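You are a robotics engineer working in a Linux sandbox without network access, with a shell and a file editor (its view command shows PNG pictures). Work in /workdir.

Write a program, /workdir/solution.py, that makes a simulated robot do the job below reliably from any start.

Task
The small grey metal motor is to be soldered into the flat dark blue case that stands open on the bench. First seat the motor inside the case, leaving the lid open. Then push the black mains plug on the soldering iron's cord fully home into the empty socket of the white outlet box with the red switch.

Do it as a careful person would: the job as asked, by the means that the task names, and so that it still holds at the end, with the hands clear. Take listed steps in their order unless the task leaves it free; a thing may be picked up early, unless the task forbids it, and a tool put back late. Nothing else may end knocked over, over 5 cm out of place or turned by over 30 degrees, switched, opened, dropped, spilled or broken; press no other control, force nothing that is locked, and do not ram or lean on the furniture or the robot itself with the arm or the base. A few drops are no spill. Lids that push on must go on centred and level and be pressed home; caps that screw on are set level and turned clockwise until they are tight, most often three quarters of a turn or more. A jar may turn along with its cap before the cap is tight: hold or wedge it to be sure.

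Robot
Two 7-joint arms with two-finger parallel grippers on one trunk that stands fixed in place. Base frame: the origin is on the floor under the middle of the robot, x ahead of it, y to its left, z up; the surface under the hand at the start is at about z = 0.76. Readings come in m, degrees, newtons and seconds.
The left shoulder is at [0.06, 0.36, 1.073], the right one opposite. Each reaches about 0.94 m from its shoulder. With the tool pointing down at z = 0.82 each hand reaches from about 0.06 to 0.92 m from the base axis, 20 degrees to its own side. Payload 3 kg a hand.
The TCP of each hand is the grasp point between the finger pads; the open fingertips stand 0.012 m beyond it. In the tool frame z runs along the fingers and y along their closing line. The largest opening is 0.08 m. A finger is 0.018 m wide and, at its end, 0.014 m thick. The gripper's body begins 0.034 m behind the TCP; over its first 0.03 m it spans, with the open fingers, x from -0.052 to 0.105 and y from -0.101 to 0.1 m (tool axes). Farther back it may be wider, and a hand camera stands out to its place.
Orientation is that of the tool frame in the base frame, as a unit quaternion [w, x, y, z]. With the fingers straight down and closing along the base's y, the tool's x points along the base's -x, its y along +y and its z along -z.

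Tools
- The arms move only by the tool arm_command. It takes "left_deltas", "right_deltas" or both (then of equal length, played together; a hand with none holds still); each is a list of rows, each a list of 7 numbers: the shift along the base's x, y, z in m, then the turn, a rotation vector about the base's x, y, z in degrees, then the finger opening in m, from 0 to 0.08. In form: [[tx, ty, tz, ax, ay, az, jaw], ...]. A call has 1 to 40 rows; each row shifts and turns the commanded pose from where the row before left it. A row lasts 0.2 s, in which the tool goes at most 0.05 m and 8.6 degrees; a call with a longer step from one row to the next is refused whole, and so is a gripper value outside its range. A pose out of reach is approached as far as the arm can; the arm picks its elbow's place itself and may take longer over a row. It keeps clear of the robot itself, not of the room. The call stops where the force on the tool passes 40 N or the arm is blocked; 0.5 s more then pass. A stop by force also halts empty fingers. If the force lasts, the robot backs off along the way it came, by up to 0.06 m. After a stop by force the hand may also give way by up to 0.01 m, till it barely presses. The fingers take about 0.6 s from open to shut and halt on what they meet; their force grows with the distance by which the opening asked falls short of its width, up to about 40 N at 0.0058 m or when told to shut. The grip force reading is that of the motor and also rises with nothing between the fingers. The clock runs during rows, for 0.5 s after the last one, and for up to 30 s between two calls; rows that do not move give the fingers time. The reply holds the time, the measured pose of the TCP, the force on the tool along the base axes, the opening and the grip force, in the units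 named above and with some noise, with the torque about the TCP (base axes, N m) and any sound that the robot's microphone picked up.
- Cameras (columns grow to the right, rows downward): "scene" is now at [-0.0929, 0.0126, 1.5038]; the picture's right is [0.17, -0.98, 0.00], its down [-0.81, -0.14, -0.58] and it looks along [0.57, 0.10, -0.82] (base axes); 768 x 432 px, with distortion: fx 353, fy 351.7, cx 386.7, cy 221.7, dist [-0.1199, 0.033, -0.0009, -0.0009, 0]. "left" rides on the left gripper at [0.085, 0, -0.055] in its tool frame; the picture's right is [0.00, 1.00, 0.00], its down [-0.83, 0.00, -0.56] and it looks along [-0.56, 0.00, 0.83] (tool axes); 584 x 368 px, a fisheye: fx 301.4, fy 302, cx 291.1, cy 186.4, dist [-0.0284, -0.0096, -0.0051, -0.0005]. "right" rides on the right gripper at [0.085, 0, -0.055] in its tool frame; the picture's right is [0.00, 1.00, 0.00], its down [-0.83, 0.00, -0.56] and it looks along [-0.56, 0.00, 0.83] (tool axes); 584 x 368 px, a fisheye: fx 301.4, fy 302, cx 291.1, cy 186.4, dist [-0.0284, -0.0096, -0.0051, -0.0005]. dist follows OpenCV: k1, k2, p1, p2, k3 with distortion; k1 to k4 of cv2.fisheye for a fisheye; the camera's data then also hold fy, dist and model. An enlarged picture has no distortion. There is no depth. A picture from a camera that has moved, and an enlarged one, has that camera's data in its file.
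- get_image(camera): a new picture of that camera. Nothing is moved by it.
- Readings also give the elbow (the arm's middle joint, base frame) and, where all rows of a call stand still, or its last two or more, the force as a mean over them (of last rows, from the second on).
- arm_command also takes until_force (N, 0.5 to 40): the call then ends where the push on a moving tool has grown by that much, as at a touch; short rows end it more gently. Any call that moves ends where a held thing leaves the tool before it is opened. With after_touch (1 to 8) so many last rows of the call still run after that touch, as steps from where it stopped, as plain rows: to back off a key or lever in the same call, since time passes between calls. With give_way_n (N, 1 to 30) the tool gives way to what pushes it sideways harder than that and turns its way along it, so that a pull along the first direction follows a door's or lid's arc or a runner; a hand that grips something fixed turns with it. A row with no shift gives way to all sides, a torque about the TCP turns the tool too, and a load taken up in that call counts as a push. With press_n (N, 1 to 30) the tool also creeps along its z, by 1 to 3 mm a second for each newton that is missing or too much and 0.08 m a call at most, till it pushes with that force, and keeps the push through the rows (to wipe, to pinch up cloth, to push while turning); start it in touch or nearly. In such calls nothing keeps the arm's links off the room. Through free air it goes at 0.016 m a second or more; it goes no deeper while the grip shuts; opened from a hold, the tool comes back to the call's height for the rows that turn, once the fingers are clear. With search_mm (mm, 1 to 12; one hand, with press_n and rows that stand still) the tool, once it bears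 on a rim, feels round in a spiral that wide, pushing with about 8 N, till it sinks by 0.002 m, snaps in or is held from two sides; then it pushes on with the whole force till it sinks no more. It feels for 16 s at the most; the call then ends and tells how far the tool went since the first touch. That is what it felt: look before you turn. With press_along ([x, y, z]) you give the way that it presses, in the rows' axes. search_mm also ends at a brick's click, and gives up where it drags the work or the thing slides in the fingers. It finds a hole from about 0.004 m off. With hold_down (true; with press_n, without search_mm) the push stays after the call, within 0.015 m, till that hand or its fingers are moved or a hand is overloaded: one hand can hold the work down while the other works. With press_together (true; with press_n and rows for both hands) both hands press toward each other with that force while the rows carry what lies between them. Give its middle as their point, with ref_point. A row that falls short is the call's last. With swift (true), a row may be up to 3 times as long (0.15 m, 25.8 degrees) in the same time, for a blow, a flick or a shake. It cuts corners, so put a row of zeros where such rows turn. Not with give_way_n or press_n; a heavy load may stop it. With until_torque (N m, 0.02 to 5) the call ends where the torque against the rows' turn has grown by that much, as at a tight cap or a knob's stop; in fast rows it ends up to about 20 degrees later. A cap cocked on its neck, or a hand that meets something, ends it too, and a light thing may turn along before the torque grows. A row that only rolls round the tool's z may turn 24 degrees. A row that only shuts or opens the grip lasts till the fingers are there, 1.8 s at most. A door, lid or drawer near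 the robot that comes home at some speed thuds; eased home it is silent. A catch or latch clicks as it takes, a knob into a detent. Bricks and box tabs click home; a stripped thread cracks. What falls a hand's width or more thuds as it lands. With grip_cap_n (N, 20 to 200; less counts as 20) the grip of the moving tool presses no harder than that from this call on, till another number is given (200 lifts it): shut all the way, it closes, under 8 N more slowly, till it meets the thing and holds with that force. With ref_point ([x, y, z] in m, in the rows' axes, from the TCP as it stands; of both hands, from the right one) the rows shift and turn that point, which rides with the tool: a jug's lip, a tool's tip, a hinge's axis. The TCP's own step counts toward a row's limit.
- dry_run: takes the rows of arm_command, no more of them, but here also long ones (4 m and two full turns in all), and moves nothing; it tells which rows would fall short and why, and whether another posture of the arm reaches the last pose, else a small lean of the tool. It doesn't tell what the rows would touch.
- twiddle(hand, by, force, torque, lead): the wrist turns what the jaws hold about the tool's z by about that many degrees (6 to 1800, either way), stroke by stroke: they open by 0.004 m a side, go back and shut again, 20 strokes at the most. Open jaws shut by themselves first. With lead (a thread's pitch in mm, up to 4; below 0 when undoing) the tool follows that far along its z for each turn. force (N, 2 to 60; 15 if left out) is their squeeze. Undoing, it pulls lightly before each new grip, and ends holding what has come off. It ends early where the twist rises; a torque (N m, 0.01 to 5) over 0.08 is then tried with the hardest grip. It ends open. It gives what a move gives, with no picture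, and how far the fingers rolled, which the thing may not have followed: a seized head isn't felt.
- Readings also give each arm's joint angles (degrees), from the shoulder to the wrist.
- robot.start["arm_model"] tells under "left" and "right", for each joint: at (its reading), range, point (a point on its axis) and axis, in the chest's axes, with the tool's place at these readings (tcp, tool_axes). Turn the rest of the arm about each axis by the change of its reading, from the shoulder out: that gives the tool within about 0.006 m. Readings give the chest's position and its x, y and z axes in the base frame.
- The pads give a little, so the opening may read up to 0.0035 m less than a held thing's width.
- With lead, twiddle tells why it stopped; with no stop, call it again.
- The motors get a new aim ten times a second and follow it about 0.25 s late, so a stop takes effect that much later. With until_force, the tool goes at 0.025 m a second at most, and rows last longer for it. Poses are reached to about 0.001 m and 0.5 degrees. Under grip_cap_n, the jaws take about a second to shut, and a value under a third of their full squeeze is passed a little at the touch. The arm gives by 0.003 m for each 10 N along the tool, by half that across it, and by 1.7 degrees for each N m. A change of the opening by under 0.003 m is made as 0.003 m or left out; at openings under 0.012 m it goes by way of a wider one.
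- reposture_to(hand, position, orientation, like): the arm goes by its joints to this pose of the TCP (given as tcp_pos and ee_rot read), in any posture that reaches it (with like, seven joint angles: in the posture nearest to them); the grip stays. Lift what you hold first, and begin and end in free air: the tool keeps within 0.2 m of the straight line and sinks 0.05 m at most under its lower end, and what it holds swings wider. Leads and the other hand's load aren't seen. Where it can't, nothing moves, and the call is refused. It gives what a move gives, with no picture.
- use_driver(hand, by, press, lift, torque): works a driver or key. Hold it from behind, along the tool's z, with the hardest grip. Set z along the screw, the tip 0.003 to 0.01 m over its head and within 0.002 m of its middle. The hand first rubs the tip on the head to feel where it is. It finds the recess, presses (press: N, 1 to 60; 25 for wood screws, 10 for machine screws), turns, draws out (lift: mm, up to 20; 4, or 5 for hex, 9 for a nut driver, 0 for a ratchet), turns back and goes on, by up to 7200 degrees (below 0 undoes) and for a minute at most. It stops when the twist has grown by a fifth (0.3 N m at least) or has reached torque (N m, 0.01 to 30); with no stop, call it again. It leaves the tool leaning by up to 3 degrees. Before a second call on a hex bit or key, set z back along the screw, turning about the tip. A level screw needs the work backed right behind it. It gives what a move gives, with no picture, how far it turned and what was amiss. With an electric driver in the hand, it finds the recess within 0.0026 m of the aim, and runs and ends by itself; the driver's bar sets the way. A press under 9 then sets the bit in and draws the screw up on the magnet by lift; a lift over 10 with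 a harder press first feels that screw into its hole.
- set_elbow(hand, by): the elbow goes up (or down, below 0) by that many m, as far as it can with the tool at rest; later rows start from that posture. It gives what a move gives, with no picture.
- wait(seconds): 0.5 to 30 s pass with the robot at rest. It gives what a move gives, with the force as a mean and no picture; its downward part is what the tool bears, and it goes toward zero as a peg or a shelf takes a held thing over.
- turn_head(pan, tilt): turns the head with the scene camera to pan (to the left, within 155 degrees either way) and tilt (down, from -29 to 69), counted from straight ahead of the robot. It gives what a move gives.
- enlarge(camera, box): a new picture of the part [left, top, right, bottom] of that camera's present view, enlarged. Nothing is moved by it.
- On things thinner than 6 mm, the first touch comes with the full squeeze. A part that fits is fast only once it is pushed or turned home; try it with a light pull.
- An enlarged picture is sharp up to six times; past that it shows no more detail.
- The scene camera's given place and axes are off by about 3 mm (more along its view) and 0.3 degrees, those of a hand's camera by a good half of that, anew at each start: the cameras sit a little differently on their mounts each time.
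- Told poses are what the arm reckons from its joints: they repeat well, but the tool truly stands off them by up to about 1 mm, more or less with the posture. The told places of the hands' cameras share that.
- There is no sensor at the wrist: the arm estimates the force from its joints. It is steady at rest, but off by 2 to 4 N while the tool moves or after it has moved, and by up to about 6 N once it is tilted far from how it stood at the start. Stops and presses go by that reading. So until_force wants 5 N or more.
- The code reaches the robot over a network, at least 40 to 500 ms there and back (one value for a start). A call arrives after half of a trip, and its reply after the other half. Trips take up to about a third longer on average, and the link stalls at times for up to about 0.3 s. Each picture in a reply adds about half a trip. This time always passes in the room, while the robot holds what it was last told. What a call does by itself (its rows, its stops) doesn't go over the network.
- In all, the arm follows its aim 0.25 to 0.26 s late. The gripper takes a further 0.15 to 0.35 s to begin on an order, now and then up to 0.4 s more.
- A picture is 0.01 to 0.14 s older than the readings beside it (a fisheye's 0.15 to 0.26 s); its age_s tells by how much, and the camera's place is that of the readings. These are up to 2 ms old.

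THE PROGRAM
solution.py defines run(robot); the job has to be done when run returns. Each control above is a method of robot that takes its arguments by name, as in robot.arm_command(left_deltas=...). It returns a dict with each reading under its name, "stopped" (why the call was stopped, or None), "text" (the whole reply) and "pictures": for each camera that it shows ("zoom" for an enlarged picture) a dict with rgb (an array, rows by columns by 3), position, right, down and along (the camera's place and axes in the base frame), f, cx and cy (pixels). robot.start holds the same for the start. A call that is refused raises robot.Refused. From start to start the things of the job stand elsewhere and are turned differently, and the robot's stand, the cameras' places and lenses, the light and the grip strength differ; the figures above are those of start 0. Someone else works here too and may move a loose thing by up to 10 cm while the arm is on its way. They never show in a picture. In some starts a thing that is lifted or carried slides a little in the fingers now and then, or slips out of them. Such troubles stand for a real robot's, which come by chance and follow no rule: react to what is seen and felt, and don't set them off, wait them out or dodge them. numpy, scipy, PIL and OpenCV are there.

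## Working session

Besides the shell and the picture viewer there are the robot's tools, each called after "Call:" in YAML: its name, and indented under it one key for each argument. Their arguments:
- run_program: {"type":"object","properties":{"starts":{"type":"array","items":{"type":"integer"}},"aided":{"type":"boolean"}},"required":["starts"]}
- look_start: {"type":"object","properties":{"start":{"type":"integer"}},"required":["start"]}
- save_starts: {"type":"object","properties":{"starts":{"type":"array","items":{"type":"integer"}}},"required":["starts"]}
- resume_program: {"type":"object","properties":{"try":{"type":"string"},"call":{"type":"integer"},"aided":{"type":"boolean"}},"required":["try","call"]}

Start 0 reads:
clock: 0.0
left_tcp_pos: [0.6154, 0.2651, 1.0873]
left_ee_rot: [0.0, 0.0, 1.0, 0.0]
left_contact_force: [0.0, 0.0, 0.0]
left_moment: [0.0, 0.0, 0.0]
left_finger_gap: 0.0802
left_gripper_force: 0.1
left_joint angles: [5.9, 2.0, 3.8, 113.6, -0.1, 64.4, 9.8]
left_elbow: [0.1519, 0.345, 1.386]
right_tcp_pos: [0.5581, -0.1612, 1.0676]
right_ee_rot: [0.0, 0.0, 1.0, 0.0]
right_contact_force: [0.0, 0.0, 0.0]
right_moment: [0.0, 0.0, 0.0]
right_finger_gap: 0.0802
right_gripper_force: 0.0
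right_joint angles: [17.5, -1.7, 4.2, 121.1, 0.2, 60.5, 21.7]
right_elbow: [0.128, -0.3319, 1.391]
chest position: [0.0001, 0.0001, 1.0729]
chest axes: [[1.0, -0.0002, 0.0], [0.0002, 1.0, 0.0], [0.0, 0.0, 1.0]]
head pan, tilt: [10.0, 54.9]
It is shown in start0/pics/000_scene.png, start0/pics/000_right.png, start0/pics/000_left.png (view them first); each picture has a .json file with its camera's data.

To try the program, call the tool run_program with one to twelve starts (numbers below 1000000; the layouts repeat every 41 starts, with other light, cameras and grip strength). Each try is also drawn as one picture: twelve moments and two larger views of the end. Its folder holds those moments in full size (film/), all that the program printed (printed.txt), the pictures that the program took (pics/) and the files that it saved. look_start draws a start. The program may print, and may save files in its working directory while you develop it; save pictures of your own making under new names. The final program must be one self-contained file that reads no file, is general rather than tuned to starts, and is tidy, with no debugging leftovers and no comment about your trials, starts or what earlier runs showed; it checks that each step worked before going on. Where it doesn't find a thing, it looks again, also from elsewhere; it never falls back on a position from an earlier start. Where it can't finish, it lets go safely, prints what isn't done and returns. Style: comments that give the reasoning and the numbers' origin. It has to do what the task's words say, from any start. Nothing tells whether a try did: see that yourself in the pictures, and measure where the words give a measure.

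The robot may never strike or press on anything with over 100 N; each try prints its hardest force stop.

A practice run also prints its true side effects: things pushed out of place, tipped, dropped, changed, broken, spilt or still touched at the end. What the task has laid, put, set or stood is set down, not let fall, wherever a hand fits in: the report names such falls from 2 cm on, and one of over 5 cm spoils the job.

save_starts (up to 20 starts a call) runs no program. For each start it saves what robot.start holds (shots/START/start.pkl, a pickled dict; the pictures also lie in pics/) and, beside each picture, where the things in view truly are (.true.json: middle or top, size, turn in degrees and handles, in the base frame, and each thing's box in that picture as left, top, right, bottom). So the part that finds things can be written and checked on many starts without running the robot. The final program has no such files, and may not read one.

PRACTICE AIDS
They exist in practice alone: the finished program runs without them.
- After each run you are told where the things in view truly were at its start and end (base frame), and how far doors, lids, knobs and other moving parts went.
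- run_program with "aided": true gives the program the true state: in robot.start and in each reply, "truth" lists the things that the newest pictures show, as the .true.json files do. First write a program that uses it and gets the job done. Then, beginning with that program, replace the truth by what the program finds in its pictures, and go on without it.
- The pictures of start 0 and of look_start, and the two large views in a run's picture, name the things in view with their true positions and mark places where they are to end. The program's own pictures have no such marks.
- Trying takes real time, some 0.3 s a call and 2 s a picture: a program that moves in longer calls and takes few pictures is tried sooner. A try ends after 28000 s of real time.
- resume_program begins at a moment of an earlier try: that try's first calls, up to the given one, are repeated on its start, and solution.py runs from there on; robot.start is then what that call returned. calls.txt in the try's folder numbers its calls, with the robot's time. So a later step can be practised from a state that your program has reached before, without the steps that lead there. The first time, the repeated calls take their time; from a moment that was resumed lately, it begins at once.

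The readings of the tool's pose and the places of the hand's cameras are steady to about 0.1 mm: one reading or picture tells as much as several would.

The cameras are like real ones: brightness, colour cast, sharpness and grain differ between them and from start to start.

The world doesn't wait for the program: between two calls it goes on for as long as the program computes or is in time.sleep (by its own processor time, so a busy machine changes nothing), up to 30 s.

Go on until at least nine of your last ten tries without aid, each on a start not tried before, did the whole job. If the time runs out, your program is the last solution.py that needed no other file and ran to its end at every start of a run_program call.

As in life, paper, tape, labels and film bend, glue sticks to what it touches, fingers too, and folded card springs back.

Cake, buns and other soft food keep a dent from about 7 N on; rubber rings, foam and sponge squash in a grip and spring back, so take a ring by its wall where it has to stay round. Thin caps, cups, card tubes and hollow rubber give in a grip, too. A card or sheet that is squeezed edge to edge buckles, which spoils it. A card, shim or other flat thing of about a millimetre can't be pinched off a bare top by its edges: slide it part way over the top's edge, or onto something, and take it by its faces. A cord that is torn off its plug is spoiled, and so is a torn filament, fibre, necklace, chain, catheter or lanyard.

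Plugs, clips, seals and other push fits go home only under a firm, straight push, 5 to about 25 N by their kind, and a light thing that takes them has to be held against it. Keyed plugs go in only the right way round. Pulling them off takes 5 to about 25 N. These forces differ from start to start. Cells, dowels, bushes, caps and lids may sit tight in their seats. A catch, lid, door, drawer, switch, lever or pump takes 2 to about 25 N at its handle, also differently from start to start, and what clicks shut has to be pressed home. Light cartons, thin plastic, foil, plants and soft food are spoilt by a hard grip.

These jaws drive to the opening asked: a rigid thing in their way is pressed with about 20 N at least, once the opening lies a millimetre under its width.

```bash
cd /workdir; ls -laR . | head -50; cat start0/pics/*.json; nproc; free -g; python3 -V
```

```text
.:
total 16
drwxr-xr-x  4 agent agent 4096 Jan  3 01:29 .
drwxr-xr-x 22 root  root  4096 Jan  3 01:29 ..
drwxr-xr-x  2 agent agent 4096 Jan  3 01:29 pics
drwxr-xr-x  3 agent agent 4096 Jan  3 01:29 start0

./pics:
total 8
drwxr-xr-x 2 agent agent 4096 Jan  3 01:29 .
drwxr-xr-x 4 agent agent 4096 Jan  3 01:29 ..

./start0:
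total 12
drwxr-xr-x 3 agent agent 4096 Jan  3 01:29 .
drwxr-xr-x 4 agent agent 4096 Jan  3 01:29 ..
drwxr-xr-x 2 agent agent 4096 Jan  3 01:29 pics

./start0/pics:
total 1196
drwxr-xr-x 2 agent agent   4096 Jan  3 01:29 .
drwxr-xr-x 3 agent agent   4096 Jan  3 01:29 ..
-rw-r--r-- 1 agent agent    271 Jan  1  1970 000_left.json
-rw-r--r-- 1 agent agent 377719 Jan  1  1970 000_left.png
-rw-r--r-- 1 agent agent    274 Jan  1  1970 000_right.json
-rw-r--r-- 1 agent agent 371325 Jan  1  1970 000_right.png
-rw-r--r-- 1 agent agent    277 Jan  1  1970 000_scene.json
-rw-r--r-- 1 agent agent 448819 Jan  1  1970 000_scene.png
{"position": [0.5301, 0.264, 1.1421], "right": [-0.0, 1.0, -0.0013], "down": [0.8274, 0.0008, 0.5617], "along": [0.5617, -0.001, -0.8274], "f": 301.4, "cx": 291.1, "cy": 186.4, "fy": 302.0, "dist": [-0.0284, -0.0096, -0.0051, -0.0005], "model": "fisheye", "age_s": 0.208}{"position": [0.4733, -0.162, 1.1208], "right": [0.0005, 1.0, -0.0009], "down": [0.8274, 0.0001, 0.5617], "along": [0.5617, -0.001, -0.8274], "f": 301.4, "cx": 291.1, "cy": 186.4, "fy": 302.0, "dist": [-0.0284, -0.0096, -0.0051, -0.0005], "model": "fisheye", "age_s": 0.256}{"position": [-0.0929, 0.0126, 1.5038], "right": [0.1734, -0.9849, 0.0], "down": [-0.8055, -0.1418, -0.5754], "along": [0.5667, 0.0998, -0.8178], "f": 353.0, "cx": 386.7, "cy": 221.7, "fy": 351.7, "dist": [-0.1199, 0.033, -0.0009, -0.0009, 0], "model": "radial", "age_s": 0.03}2
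               total        used        free      shared  buff/cache   available
Mem:               3           0           3           0           0           3
Swap:              0           0           0
Python 3.13.15
```

View /workdir/start0/pics/000_scene.png

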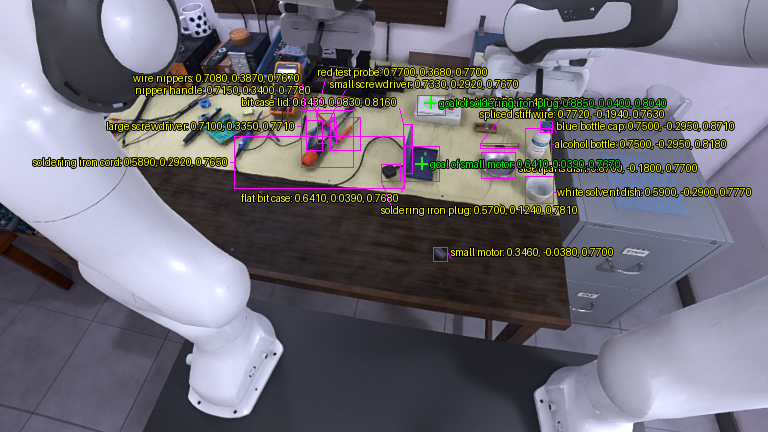

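View /workdir/start0/pics/000_right.png

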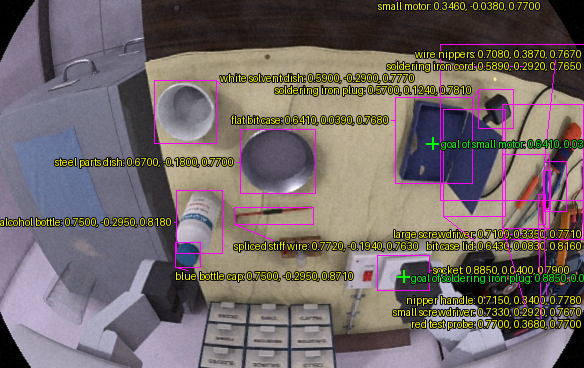

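View /workdir/start0/pics/000_left.png

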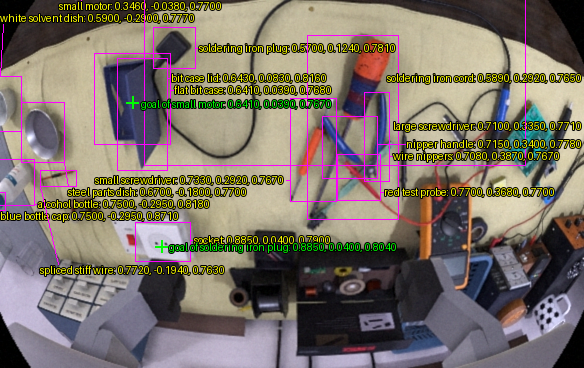

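Call:
save_starts:
  starts: [0,1,2,3,4,5,6,7,8,9,10,11,12,13,14,15,16,17,18,19]

```text
shots/0: start.pkl, pics/000_scene.true.json, pics/000_right.true.json, pics/000_left.true.json
shots/1: start.pkl, pics/000_scene.true.json, pics/000_right.true.json, pics/000_left.true.json
shots/2: start.pkl, pics/000_scene.true.json, pics/000_right.true.json, pics/000_left.true.json
shots/3: start.pkl, pics/000_scene.true.json, pics/000_right.true.json, pics/000_left.true.json
shots/4: start.pkl, pics/000_scene.true.json, pics/000_right.true.json, pics/000_left.true.json
shots/5: start.pkl, pics/000_scene.true.json, pics/000_right.true.json, pics/000_left.true.json
shots/6: start.pkl, pics/000_scene.true.json, pics/000_right.true.json, pics/000_left.true.json
shots/7: start.pkl, pics/000_scene.true.json, pics/000_right.true.json, pics/000_left.true.json
shots/8: start.pkl, pics/000_scene.true.json, pics/000_right.true.json, pics/000_left.true.json
shots/9: start.pkl, pics/000_scene.true.json, pics/000_right.true.json, pics/000_left.true.json
shots/10: start.pkl, pics/000_scene.true.json, pics/000_right.true.json, pics/000_left.true.json
shots/11: start.pkl, pics/000_scene.true.json, pics/000_right.true.json, pics/000_left.true.json
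shots/12: start.pkl, pics/000_scene.true.json, pics/000_right.true.json, pics/000_left.true.json
shots/13: start.pkl, pics/000_scene.true.json, pics/000_right.true.json, pics/000_left.true.json
shots/14: start.pkl, pics/000_scene.true.json, pics/000_right.true.json, pics/000_left.true.json
shots/15: start.pkl, pics/000_scene.true.json, pics/000_right.true.json, pics/000_left.true.json
shots/16: start.pkl, pics/000_scene.true.json, pics/000_right.true.json, pics/000_left.true.json
shots/17: start.pkl, pics/000_scene.true.json, pics/000_right.true.json, pics/000_left.true.json
shots/18: start.pkl, pics/000_scene.true.json, pics/000_right.true.json, pics/000_left.true.json
shots/19: start.pkl, pics/000_scene.true.json, pics/000_right.true.json, pics/000_left.true.json
```

Call:
look_start:
  start: 1

```text
clock: 0.0
left_tcp_pos: [0.4608, 0.2879, 1.1037]
left_ee_rot: [0.0, 0.0, 1.0, 0.0]
left_contact_force: [0.0, 0.0, 0.0]
left_moment: [0.0, 0.0, 0.0]
left_finger_gap: 0.0799
left_gripper_force: 0.0
left_joint angles: [4.2, -26.2, 5.4, 140.3, 2.6, 65.8, 7.9]
left_elbow: [-0.006, 0.357, 1.3931]
right_tcp_pos: [0.5771, -0.1304, 1.0805]
right_ee_rot: [0.0, 0.0, 1.0, 0.0]
right_contact_force: [0.0, 0.0, 0.0]
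right_moment: [0.0, 0.0, 0.0]
right_finger_gap: 0.0799
right_gripper_force: 0.2
right_joint angles: [19.6, 2.7, 4.4, 113.8, -0.2, 63.5, 24.1]
right_elbow: [0.1491, -0.3221, 1.385]
chest position: [-0.0001, 0.0, 1.0731]
chest axes: [[1.0, -0.0002, 0.0], [0.0002, 1.0, 0.0], [0.0, 0.0, 1.0]]
head pan, tilt: [23.3, 45.0]
pictures: runs/002_start1/pics/000_scene.png, runs/002_start1/pics/000_right.png, runs/002_start1/pics/000_left.png
```

```bash
cd /workdir; ls -R shots/0; cat shots/0/pics/000_scene.true.json; echo; python3 -c "
import pickle
d=pickle.load(open('shots/0/start.pkl','rb'))
for k,v in d.items():
    if k=='pictures':
        for c,p in v.items():
            print(c,{a:(b.shape if hasattr(b,'shape') and b.ndim>1 else b) for a,b in p.items()})
    else: print(k,v)
"
```

```text
shots/0:
pics
start.pkl

shots/0/pics:
000_left.json
000_left.png
000_left.true.json
000_right.json
000_right.png
000_right.true.json
000_scene.json
000_scene.png
000_scene.true.json
{"time_s": 0.0, "things": [{"name": "small motor", "centre": [0.346, -0.038, 0.77], "size": [0.034, 0.021, 0.021], "yaw": 52.0, "tilt": 0, "foot_top_z": [0.76, 0.781], "box": [433, 247, 447, 261]}, {"name": "flat bit case", "centre": [0.641, 0.039, 0.768], "size": [0.078, 0.118, 0.017], "yaw": -93.0, "tilt": 0, "foot_top_z": [0.76, 0.777], "box": [405, 146, 439, 181]}, {"name": "soldering iron plug", "centre": [0.57, 0.124, 0.781], "size": [0.034, 0.034, 0.043], "yaw": 40.0, "tilt": 0, "foot_top_z": [0.76, 0.803], "box": [381, 164, 400, 181]}, {"name": "socket", "centre": [0.885, 0.04, 0.79], "size": [0.084, 0.084, 0.022], "yaw": -90.0, "tilt": 0, "foot_top_z": [0.779, 0.801], "box": [417, 95, 445, 115]}, {"name": "blue bottle cap", "centre": [0.75, -0.295, 0.871], "size": [0.03, 0.03, 0.015], "yaw": -90.0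, "tilt": 0, "foot_top_z": [0.864, 0.879], "box": [540, 121, 552, 132]}, {"name": "steel parts dish", "centre": [0.67, -0.18, 0.77], "size": [0.1, 0.098, 0.019], "yaw": -90.0, "tilt": 0, "foot_top_z": [0.76, 0.779], "box": [481, 152, 515, 178]}, {"name": "white solvent dish", "centre": [0.59, -0.29, 0.777], "size": [0.076, 0.074, 0.035], "yaw": -90.0, "tilt": 0, "foot_top_z": [0.76, 0.795], "box": [525, 176, 553, 203]}, {"name": "large screwdriver", "centre": [0.71, 0.335, 0.771], "size": [0.295, 0.037, 0.037], "yaw": -15.0, "tilt": 15, "foot_top_z": [0.74, 0.802], "box": [301, 110, 353, 167]}, {"name": "soldering iron cord", "centre": [0.589, 0.292, 0.765], "corners": [[0.735, 0.154, 0.768], [0.576, 0.594, 0.769], [0.512, 0.549, 0.762], [0.605, 0.088, 0.785]], "top_z": 0.793, "box": [234, 136, 404, 188]}, {"name": "bit case lid", "centre": [0.643, 0.083, 0.816], "handles": [[0.643, 0.086, 0.855]], "moves": "turns", "axis": [-1.0, 0.05, 0.0], "pivot": [0.643, 0.078, 0.777], "now": 95.0, "shut_open": [0.0, 95.0], "box": [403, 124, 412, 173]}, {"name": "nipper handle", "centre": [0.715, 0.34, 0.778], "moves": "turns", "axis": [-0.03, 0.22, 0.97], "pivot": [0.757, 0.383, 0.769], "now": 29.8, "shut_open": [0.0, 30.0], "box": [317, 121, 336, 143]}, {"name": "small screwdriver", "centre": [0.733, 0.292, 0.767], "size": [0.174, 0.014, 0.014], "yaw": -18.0, "tilt": 15, "foot_top_z": [0.758, 0.775], "box": [330, 117, 360, 150]}, {"name": "alcohol bottle", "centre": [0.75, -0.295, 0.818], "size": [0.05, 0.05, 0.116], "yaw": -90.0, "tilt": 0, "foot_top_z": [0.76, 0.876], "box": [525, 128, 551, 161]}, {"name": "wire nippers", "centre": [0.708, 0.387, 0.767], "size": [0.135, 0.03, 0.008], "yaw": 5.0, "tilt": 13, "foot_top_z": [0.759, 0.775], "box": [306, 120, 322, 150]}, {"name": "spliced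 stiff wire", "centre": [0.772, -0.194, 0.763], "size": [0.119, 0.02, 0.006], "yaw": -82.0, "tilt": 0, "foot_top_z": [0.76, 0.766], "box": [480, 143, 519, 148]}, {"name": "red test probe", "centre": [0.77, 0.368, 0.77], "size": [0.118, 0.012, 0.012], "yaw": -137.0, "tilt": 22, "foot_top_z": [0.756, 0.784], "box": [317, 113, 334, 131]}]}
stopped None
text clock: 0.0
left_tcp_pos: [0.6154, 0.2651, 1.0873]
left_ee_rot: [0.0, 0.0, 1.0, 0.0]
left_contact_force: [0.0, 0.0, 0.0]
left_moment: [0.0, 0.0, 0.0]
left_finger_gap: 0.0802
left_gripper_force: 0.1
left_joint angles: [5.9, 2.0, 3.8, 113.6, -0.1, 64.4, 9.8]
left_elbow: [0.1519, 0.345, 1.386]
right_tcp_pos: [0.5581, -0.1612, 1.0676]
right_ee_rot: [0.0, 0.0, 1.0, 0.0]
right_contact_force: [0.0, 0.0, 0.0]
right_moment: [0.0, 0.0, 0.0]
right_finger_gap: 0.0802
right_gripper_force: 0.0
right_joint angles: [17.5, -1.7, 4.2, 121.1, 0.2, 60.5, 21.7]
right_elbow: [0.128, -0.3319, 1.391]
chest position: [0.0001, 0.0001, 1.0729]
chest axes: [[1.0, -0.0002, 0.0], [0.0002, 1.0, 0.0], [0.0, 0.0, 1.0]]
head pan, tilt: [10.0, 54.9]
clock 0.0
left_tcp_pos [0.6154, 0.2651, 1.0873]
left_ee_rot [0.0, 0.0, 1.0, 0.0]
left_contact_force [0.0, 0.0, 0.0]
left_moment [0.0, 0.0, 0.0]
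left_finger_gap 0.0802
left_gripper_force 0.1
left_joint angles [5.9, 2.0, 3.8, 113.6, -0.1, 64.4, 9.8]
left_elbow [0.1519, 0.345, 1.386]
right_tcp_pos [0.5581, -0.1612, 1.0676]
right_ee_rot [0.0, 0.0, 1.0, 0.0]
right_contact_force [0.0, 0.0, 0.0]
right_moment [0.0, 0.0, 0.0]
right_finger_gap 0.0802
right_gripper_force 0.0
right_joint angles [17.5, -1.7, 4.2, 121.1, 0.2, 60.5, 21.7]
right_elbow [0.128, -0.3319, 1.391]
chest position [0.0001, 0.0001, 1.0729]
chest axes [[1.0, -0.0002, 0.0], [0.0002, 1.0, 0.0], [0.0, 0.0, 1.0]]
head pan, tilt [10.0, 54.9]
scene {'position': array([-0.0929,  0.0126,  1.5038]), 'right': array([ 0.1734, -0.9849,  0.    ]), 'down': array([-0.8055, -0.1418, -0.5754]), 'along': array([ 0.5667,  0.0998, -0.8178]), 'f': 353.0, 'cx': 386.7, 'cy': 221.7, 'fy': 351.7, 'dist': array([-0.1199,  0.033 , -0.0009, -0.0009,  0.    ]), 'model': 'radial', 'age_s': 0.03, 'rgb': (432, 768, 3)}
right {'position': array([ 0.4733, -0.162 ,  1.1208]), 'right': array([ 5.e-04,  1.e+00, -9.e-04]), 'down': array([8.274e-01, 1.000e-04, 5.617e-01]), 'along': array([ 0.5617, -0.001 , -0.8274]), 'f': 301.4, 'cx': 291.1, 'cy': 186.4, 'fy': 302.0, 'dist': array([-0.0284, -0.0096, -0.0051, -0.0005]), 'model': 'fisheye', 'age_s': 0.256, 'rgb': (368, 584, 3)}
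left {'position': array([0.5301, 0.264 , 1.1421]), 'right': array([-0.    ,  1.    , -0.0013]), 'down': array([8.274e-01, 8.000e-04, 5.617e-01]), 'along': array([ 0.5617, -0.001 , -0.8274]), 'f': 301.4, 'cx': 291.1, 'cy': 186.4, 'fy': 302.0, 'dist': array([-0.0284, -0.0096, -0.0051, -0.0005]), 'model': 'fisheye', 'age_s': 0.208, 'rgb': (368, 584, 3)}
arm_model {'left': {'at': [5.94, 2.02, 3.78, 113.61, -0.14, 64.39, 9.79], 'range': [[-164.0, 164.0], [-99.0, 99.0], [-164.0, 164.0], [6.0, 174.0], [-164.0, 164.0], [-33.0, 179.0], [-209.0, 119.0]], 'point': [[0.06, 0.36, 0.0], [0.06, 0.36, 0.0], [0.0711, 0.3588, 0.3158], [0.1524, 0.3449, 0.3129], [0.5287, 0.2802, 0.2212], [0.5287, 0.2802, 0.2212], [0.6154, 0.2653, 0.1142]], 'axis': [[0.0, 0.0, -1.0], [0.1035, 0.9946, 0.0], [-0.0351, 0.0037, -0.9994], [0.1689, 0.9856, -0.0023], [-0.8885, 0.1532, 0.4325], [0.1699, 0.9855, -0.0001], [0.0003, 0.0001, 1.0]], 'slides': [False, False, False, False, False, False, False], 'tcp': [0.6154, 0.2652, 0.0142], 'tool_axes': [[-1.0, -0.0001, 0.0003], [-0.0001, 1.0, -0.0001], [-0.0003, -0.0001, -1.0]]}, 'right': {'at': [17.54, -1.68, 4.17, 121.12, 0.15, 60.55, 21.65], 'range': [[-164.0, 164.0], [-99.0, 99.0], [-164.0, 164.0], [6.0, 174.0], [-164.0, 164.0], [-33.0, 179.0], [-209.0, 119.0]], 'point': [[0.06, -0.36, 0.0], [0.06, -0.36, 0.0], [0.0512, -0.3628, 0.3159], [0.1278, -0.3323, 0.3183], [0.4762, -0.1938, 0.2014], [0.4762, -0.1938, 0.2014], [0.558, -0.1613, 0.0944]], 'axis': [[0.0, 0.0, 1.0], [-0.3014, 0.9535, 0.0], [-0.0279, -0.0088, 0.9996], [-0.37, 0.929, -0.0021], [0.8094, 0.3212, -0.4916], [-0.3688, 0.9295, 0.0002], [0.0001, 0.0003, -1.0]], 'slides': [False, False, False, False, False, False, False], 'tcp': [0.558, -0.1613, -0.0056], 'tool_axes': [[-1.0, 0.0003, -0.0001], [0.0003, 1.0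, 0.0003], [0.0001, 0.0003, -1.0]]}}
```

View /workdir/runs/002_start1/pics/000_scene.png

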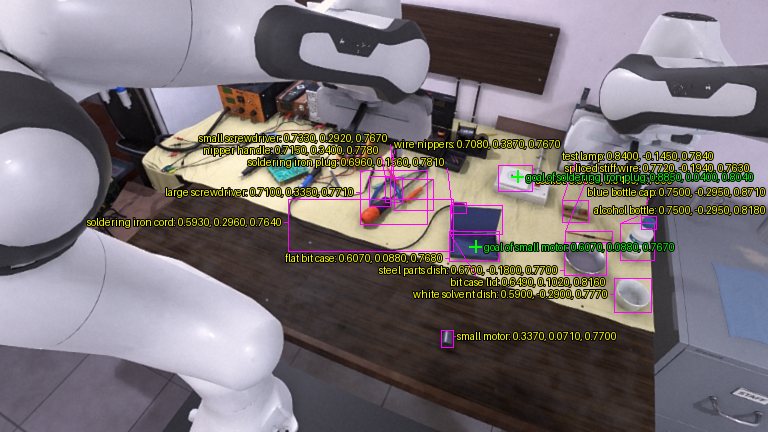

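Call:
save_starts:
  starts: [20,21,22,23,24,25,26,27,28,29]

```text
shots/20: start.pkl, pics/000_scene.true.json, pics/000_right.true.json, pics/000_left.true.json
shots/21: start.pkl, pics/000_scene.true.json, pics/000_right.true.json, pics/000_left.true.json
shots/22: start.pkl, pics/000_scene.true.json, pics/000_right.true.json, pics/000_left.true.json
shots/23: start.pkl, pics/000_scene.true.json, pics/000_right.true.json, pics/000_left.true.json
shots/24: start.pkl, pics/000_scene.true.json, pics/000_right.true.json, pics/000_left.true.json
shots/25: start.pkl, pics/000_scene.true.json, pics/000_right.true.json, pics/000_left.true.json
shots/26: start.pkl, pics/000_scene.true.json, pics/000_right.true.json, pics/000_left.true.json
shots/27: start.pkl, pics/000_scene.true.json, pics/000_right.true.json, pics/000_left.true.json
shots/28: start.pkl, pics/000_scene.true.json, pics/000_right.true.json, pics/000_left.true.json
shots/29: start.pkl, pics/000_scene.true.json, pics/000_right.true.json, pics/000_left.true.json
```

```bash
cd /workdir; cat > tab.py <<'E'
import json,pickle,sys
for s in range(30):
    T={}
    for c in ['scene','left','right']:
        for t in json.load(open(f'shots/{s}/pics/000_{c}.true.json'))['things']:
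            T.setdefault(t['name'],t).setdefault('in','')
            T[t['name']]['in']+=c[0]
    d=pickle.load(open(f'shots/{s}/start.pkl','rb'))
    o=f'{s:2d} '
    for n in ['small motor','flat bit case','soldering iron plug','socket']:
        t=T.get(n)
        o+= f"| {t['centre']} {t['yaw']} {t['tilt']} {t['in']}" if t else '| none '
    print(o)
    print('     ',[T[n]['size'] for n in ['small motor','flat bit case','soldering iron plug','socket'] if n in T],T['bit case lid']['now'],d['head pan, tilt'],d['chest position'],d['left_tcp_pos'],d['right_tcp_pos'], T.get('steel parts dish',{}).get('centre'))
E
python3 tab.py
```

```text
 0 | [0.346, -0.038, 0.77] 52.0 0 slr| [0.641, 0.039, 0.768] -93.0 0 slr| [0.57, 0.124, 0.781] 40.0 0 slr| [0.885, 0.04, 0.79] -90.0 0 slr
      [[0.034, 0.021, 0.021], [0.078, 0.118, 0.017], [0.034, 0.034, 0.043], [0.084, 0.084, 0.022]] 95.0 [10.0, 54.9] [0.0001, 0.0001, 1.0729] [0.6154, 0.2651, 1.0873] [0.5581, -0.1612, 1.0676] [0.67, -0.18, 0.77]
 1 | [0.337, 0.071, 0.77] 11.0 0 slr| [0.607, 0.088, 0.768] -162.0 0 slr| [0.696, 0.156, 0.781] -80.0 1 slr| [0.885, 0.04, 0.79] -90.0 0 slr
      [[0.034, 0.021, 0.021], [0.078, 0.118, 0.017], [0.034, 0.034, 0.043], [0.084, 0.084, 0.022]] 95.0 [23.3, 45.0] [-0.0001, 0.0, 1.0731] [0.4608, 0.2879, 1.1037] [0.5771, -0.1304, 1.0805] [0.67, -0.18, 0.77]
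 2 | [0.378, 0.122, 0.77] -92.0 0 slr| [0.601, -0.035, 0.768] -5.0 0 slr| [0.752, 0.159, 0.781] 14.0 0 slr| [0.885, 0.04, 0.79] -90.0 0 slr
      [[0.034, 0.021, 0.021], [0.078, 0.118, 0.017], [0.034, 0.034, 0.043], [0.084, 0.084, 0.022]] 95.0 [-8.6, 48.3] [-0.0, 0.0, 1.073] [0.4867, 0.2414, 1.0234] [0.6485, -0.1501, 1.0878] [0.67, -0.18, 0.77]
 3 | [0.41, -0.085, 0.77] 134.0 0 slr| [0.543, 0.12, 0.768] -107.0 0 slr| [0.68, 0.006, 0.781] -123.0 1 slr| [0.885, 0.04, 0.79] -90.0 0 slr
      [[0.034, 0.021, 0.021], [0.078, 0.118, 0.017], [0.034, 0.034, 0.043], [0.084, 0.084, 0.022]] 95.0 [9.1, 44.1] [0.0002, 0.0, 1.073] [0.5789, 0.3139, 1.1208] [0.5131, -0.203, 1.0946] [0.67, -0.18, 0.77]
 4 | [0.727, 0.226, 0.77] 87.0 0 slr| [0.669, -0.038, 0.768] -46.0 0 slr| [0.714, 0.081, 0.781] -106.0 2 slr| [0.885, 0.04, 0.79] -90.0 0 slr
      [[0.034, 0.021, 0.021], [0.078, 0.118, 0.017], [0.034, 0.034, 0.043], [0.084, 0.084, 0.022]] 95.0 [7.6, 44.0] [0.0001, 0.0001, 1.073] [0.5218, 0.216, 1.0699] [0.5831, -0.1855, 1.1164] [0.67, -0.18, 0.77]
 5 | [0.563, 0.2, 0.771] -81.0 48 slr| [0.598, 0.115, 0.768] 99.0 0 slr| [0.705, -0.01, 0.781] 1.0 0 slr| [0.885, 0.04, 0.79] -90.0 0 slrTraceback (most recent call last):
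  File "/workdir/tab.py", line 14, in <module>
    print('     ',[T[n]['size'] for n in ['small motor','flat bit case','soldering iron plug','socket'] if n in T],T['bit case lid']['now'],d['head pan, tilt'],d['chest position'],d['left_tcp_pos'],d['right_tcp_pos'], T.get('steel parts dish',{}).get('centre'))
                                                                                                                   ~^^^^^^^^^^^^^^^^
KeyError: 'bit case lid'
```

```bash
cd /workdir; cat > mont.py <<'E'
import pickle,numpy as np,cv2
for c in ['scene','left','right']:
  ims=[]
  for s in range(12):
    d=pickle.load(open(f'shots/{s}/start.pkl','rb'))
    im=d['pictures'][c]['rgb'][...,::-1].copy()
    cv2.putText(im,str(s),(5,25),0,0.8,(0,255,0),2)
    ims.append(im)
  cv2.imwrite(f'pics/m_{c}.png',np.vstack([np.hstack(ims[i:i+3]) for i in range(0,12,3)]))
E
python3 mont.py
```

```text
(no output)
```

```bash
cd /workdir; cat > tab.py <<'E'
import json,pickle,sys
for s in range(30):
    T={}
    for c in ['scene','left','right']:
        for t in json.load(open(f'shots/{s}/pics/000_{c}.true.json'))['things']:
            T.setdefault(t['name'],t).setdefault('in','')
            T[t['name']]['in']+=c[0]
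    d=pickle.load(open(f'shots/{s}/start.pkl','rb'))
    o=f'{s:2d} '
    for n in ['small motor','flat bit case','soldering iron plug','socket']:
        t=T.get(n)
        o+= f"| {t['centre']} {t['yaw']} {t['tilt']} " if t else '| none '
    print(o,T.get('bit case lid',{}).get('now'),d['head pan, tilt'])
    names=set(T) if s==0 else names|set(T)
print(names)
E
python3 tab.py
```

```text
 0 | [0.346, -0.038, 0.77] 52.0 0 | [0.641, 0.039, 0.768] -93.0 0 | [0.57, 0.124, 0.781] 40.0 0 | [0.885, 0.04, 0.79] -90.0 0  95.0 [10.0, 54.9]
 1 | [0.337, 0.071, 0.77] 11.0 0 | [0.607, 0.088, 0.768] -162.0 0 | [0.696, 0.156, 0.781] -80.0 1 | [0.885, 0.04, 0.79] -90.0 0  95.0 [23.3, 45.0]
 2 | [0.378, 0.122, 0.77] -92.0 0 | [0.601, -0.035, 0.768] -5.0 0 | [0.752, 0.159, 0.781] 14.0 0 | [0.885, 0.04, 0.79] -90.0 0  95.0 [-8.6, 48.3]
 3 | [0.41, -0.085, 0.77] 134.0 0 | [0.543, 0.12, 0.768] -107.0 0 | [0.68, 0.006, 0.781] -123.0 1 | [0.885, 0.04, 0.79] -90.0 0  95.0 [9.1, 44.1]
 4 | [0.727, 0.226, 0.77] 87.0 0 | [0.669, -0.038, 0.768] -46.0 0 | [0.714, 0.081, 0.781] -106.0 2 | [0.885, 0.04, 0.79] -90.0 0  95.0 [7.6, 44.0]
 5 | [0.563, 0.2, 0.771] -81.0 48 | [0.598, 0.115, 0.768] 99.0 0 | [0.705, -0.01, 0.781] 1.0 0 | [0.885, 0.04, 0.79] -90.0 0  None [-15.0, 45.7]
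 6 | [0.418, 0.036, 0.77] -72.0 0 | [0.67, -0.024, 0.768] 55.0 0 | [0.748, -0.127, 0.781] -121.0 0 | [0.885, -0.01, 0.79] -90.0 0  95.0 [-11.2, 44.3]
 7 | [0.604, 0.238, 0.77] 55.0 0 | [0.545, 0.111, 0.768] 116.0 0 | [0.549, -0.003, 0.781] 171.0 1 | [0.885, 0.04, 0.79] -90.0 0  95.0 [15.1, 53.2]
 8 | [0.676, 0.219, 0.77] 176.0 0 | [0.571, 0.004, 0.768] 169.0 0 | [0.659, 0.088, 0.781] 145.0 0 | [0.885, 0.09, 0.79] -90.0 0  95.0 [16.4, 46.8]
 9 | [0.292, 0.055, 0.77] -71.0 0 | [0.71, 0.073, 0.768] 12.0 0 | [0.66, -0.068, 0.781] -89.0 0 | [0.885, 0.04, 0.79] -90.0 0  95.0 [25.5, 46.1]
10 | [0.591, 0.185, 0.77] -171.0 0 | [0.653, 0.002, 0.768] -83.0 0 | [0.608, 0.13, 0.781] 4.0 0 | [0.885, 0.04, 0.79] -90.0 0  95.0 [-16.3, 50.8]
11 | [0.377, -0.005, 0.77] 73.0 0 | [0.638, 0.152, 0.768] -91.0 0 | [0.682, 0.062, 0.781] 155.0 1 | [0.885, 0.04, 0.79] -90.0 0  95.0 [14.9, 40.8]
12 | [0.469, 0.207, 0.77] -134.0 0 | [0.612, -0.053, 0.768] 67.0 0 | [0.742, -0.038, 0.781] -68.0 0 | [0.885, 0.04, 0.79] -90.0 0  95.0 [13.8, 41.4]
13 | [0.361, 0.098, 0.77] 40.0 0 | [0.575, 0.021, 0.768] 64.0 0 | [0.692, 0.072, 0.781] 76.0 1 | [0.885, 0.04, 0.79] -90.0 0  95.0 [23.9, 45.0]
14 | [0.374, 0.117, 0.77] -155.0 0 | [0.675, -0.202, 0.768] -128.0 0 | [0.688, -0.067, 0.781] 179.0 3 | [0.885, -0.16, 0.79] -90.0 0  None [10.4, 42.9]
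15 | [0.348, 0.189, 0.77] -104.0 0 | [0.645, -0.104, 0.768] -119.0 0 | [0.718, 0.007, 0.781] 126.0 12 | [0.885, -0.06, 0.79] -90.0 0  None [17.5, 43.6]
16 | [0.475, 0.012, 0.77] 158.0 0 | [0.628, 0.019, 0.768] -53.0 0 | [0.552, 0.2, 0.781] 5.0 1 | [0.885, 0.09, 0.79] -90.0 0  95.0 [-5.3, 49.4]
17 | [0.415, 0.155, 0.77] -146.0 0 | [0.742, -0.155, 0.768] 167.0 0 | [0.616, -0.067, 0.781] 108.0 1 | [0.935, -0.11, 0.79] -90.0 0  None [17.0, 45.0]
18 | [0.309, -0.006, 0.77] -107.0 0 | [0.665, 0.032, 0.768] -177.0 0 | [0.636, 0.186, 0.781] 78.0 1 | [0.885, 0.04, 0.79] -90.0 0  95.0 [9.1, 51.7]
19 | [0.446, -0.125, 0.77] -29.0 0 | [0.551, -0.096, 0.768] -116.0 0 | [0.692, -0.075, 0.781] 44.0 1 | [0.885, -0.01, 0.79] -90.0 0  95.0 [-8.4, 41.2]
20 | [0.292, 0.102, 0.77] -143.0 0 | [0.554, 0.136, 0.768] 84.0 0 | [0.73, 0.04, 0.781] 59.0 1 | [0.885, 0.04, 0.79] -90.0 0  95.0 [15.8, 54.3]
21 | [0.698, 0.089, 0.771] 115.0 38 | [0.694, -0.017, 0.768] -146.0 0 | [0.654, 0.091, 0.781] -17.0 1 | [0.885, 0.04, 0.79] -90.0 0  95.0 [18.0, 45.2]
22 | [0.352, 0.213, 0.77] 78.0 0 | [0.687, -0.114, 0.768] -124.0 0 | [0.58, -0.076, 0.781] 68.0 0 | [0.885, -0.06, 0.79] -90.0 0  None [-11.5, 39.9]
23 | [0.658, 0.058, 0.77] -28.0 0 | [0.799, 0.051, 0.768] 66.0 0 | [0.672, 0.144, 0.781] -66.0 1 | [0.935, 0.09, 0.79] -90.0 0  95.0 [1.9, 41.8]
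24 | [0.326, 0.134, 0.77] 131.0 0 | [0.662, 0.207, 0.768] -31.0 0 | [0.682, 0.103, 0.781] 94.0 1 | [0.935, 0.09, 0.79] -90.0 0  95.0 [1.7, 50.5]
25 | [0.305, 0.156, 0.77] 113.0 0 | [0.587, 0.177, 0.768] -118.0 0 | [0.666, -0.043, 0.781] 45.0 12 | [0.885, 0.04, 0.79] -90.0 0  95.0 [14.3, 44.6]
26 | [0.314, -0.013, 0.77] -84.0 0 | [0.6, -0.029, 0.768] 16.0 0 | [0.577, 0.163, 0.781] -119.0 1 | [0.885, 0.04, 0.79] -90.0 0  95.0 [-2.0, 54.3]
27 | [0.402, 0.047, 0.77] -174.0 0 | [0.61, 0.112, 0.768] -133.0 0 | [0.662, -0.005, 0.781] 121.0 0 | [0.885, 0.04, 0.79] -90.0 0  95.0 [-7.4, 40.1]
28 | [0.363, 0.173, 0.77] 79.0 0 | [0.542, -0.175, 0.768] -159.0 0 | [0.619, 0.047, 0.781] -164.0 3 | [0.885, -0.06, 0.79] -90.0 0  95.0 [-12.6, 43.0]
29 | [0.319, 0.249, 0.77] -69.0 0 | [0.617, -0.06, 0.768] 79.0 0 | [0.742, -0.042, 0.781] 112.0 4 | [0.885, 0.04, 0.79] -90.0 0  95.0 [6.5, 48.7]
{'red test probe', 'soldering iron cord', 'bit case lid', 'nipper handle', 'alcohol bottle', 'black meter lead', 'wire nippers', 'tweezer leaf', 'bench outlet switch', 'red meter plug', 'flat bit case', 'blue bottle cap', 'large screwdriver', 'old toothbrush', 'black test probe', 'white solvent dish', 'small motor', 'soldering iron plug', 'small screwdriver', 'steel parts dish', 'black meter plug', 'socket', 'spliced stiff wire', 'test lamp'}
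```

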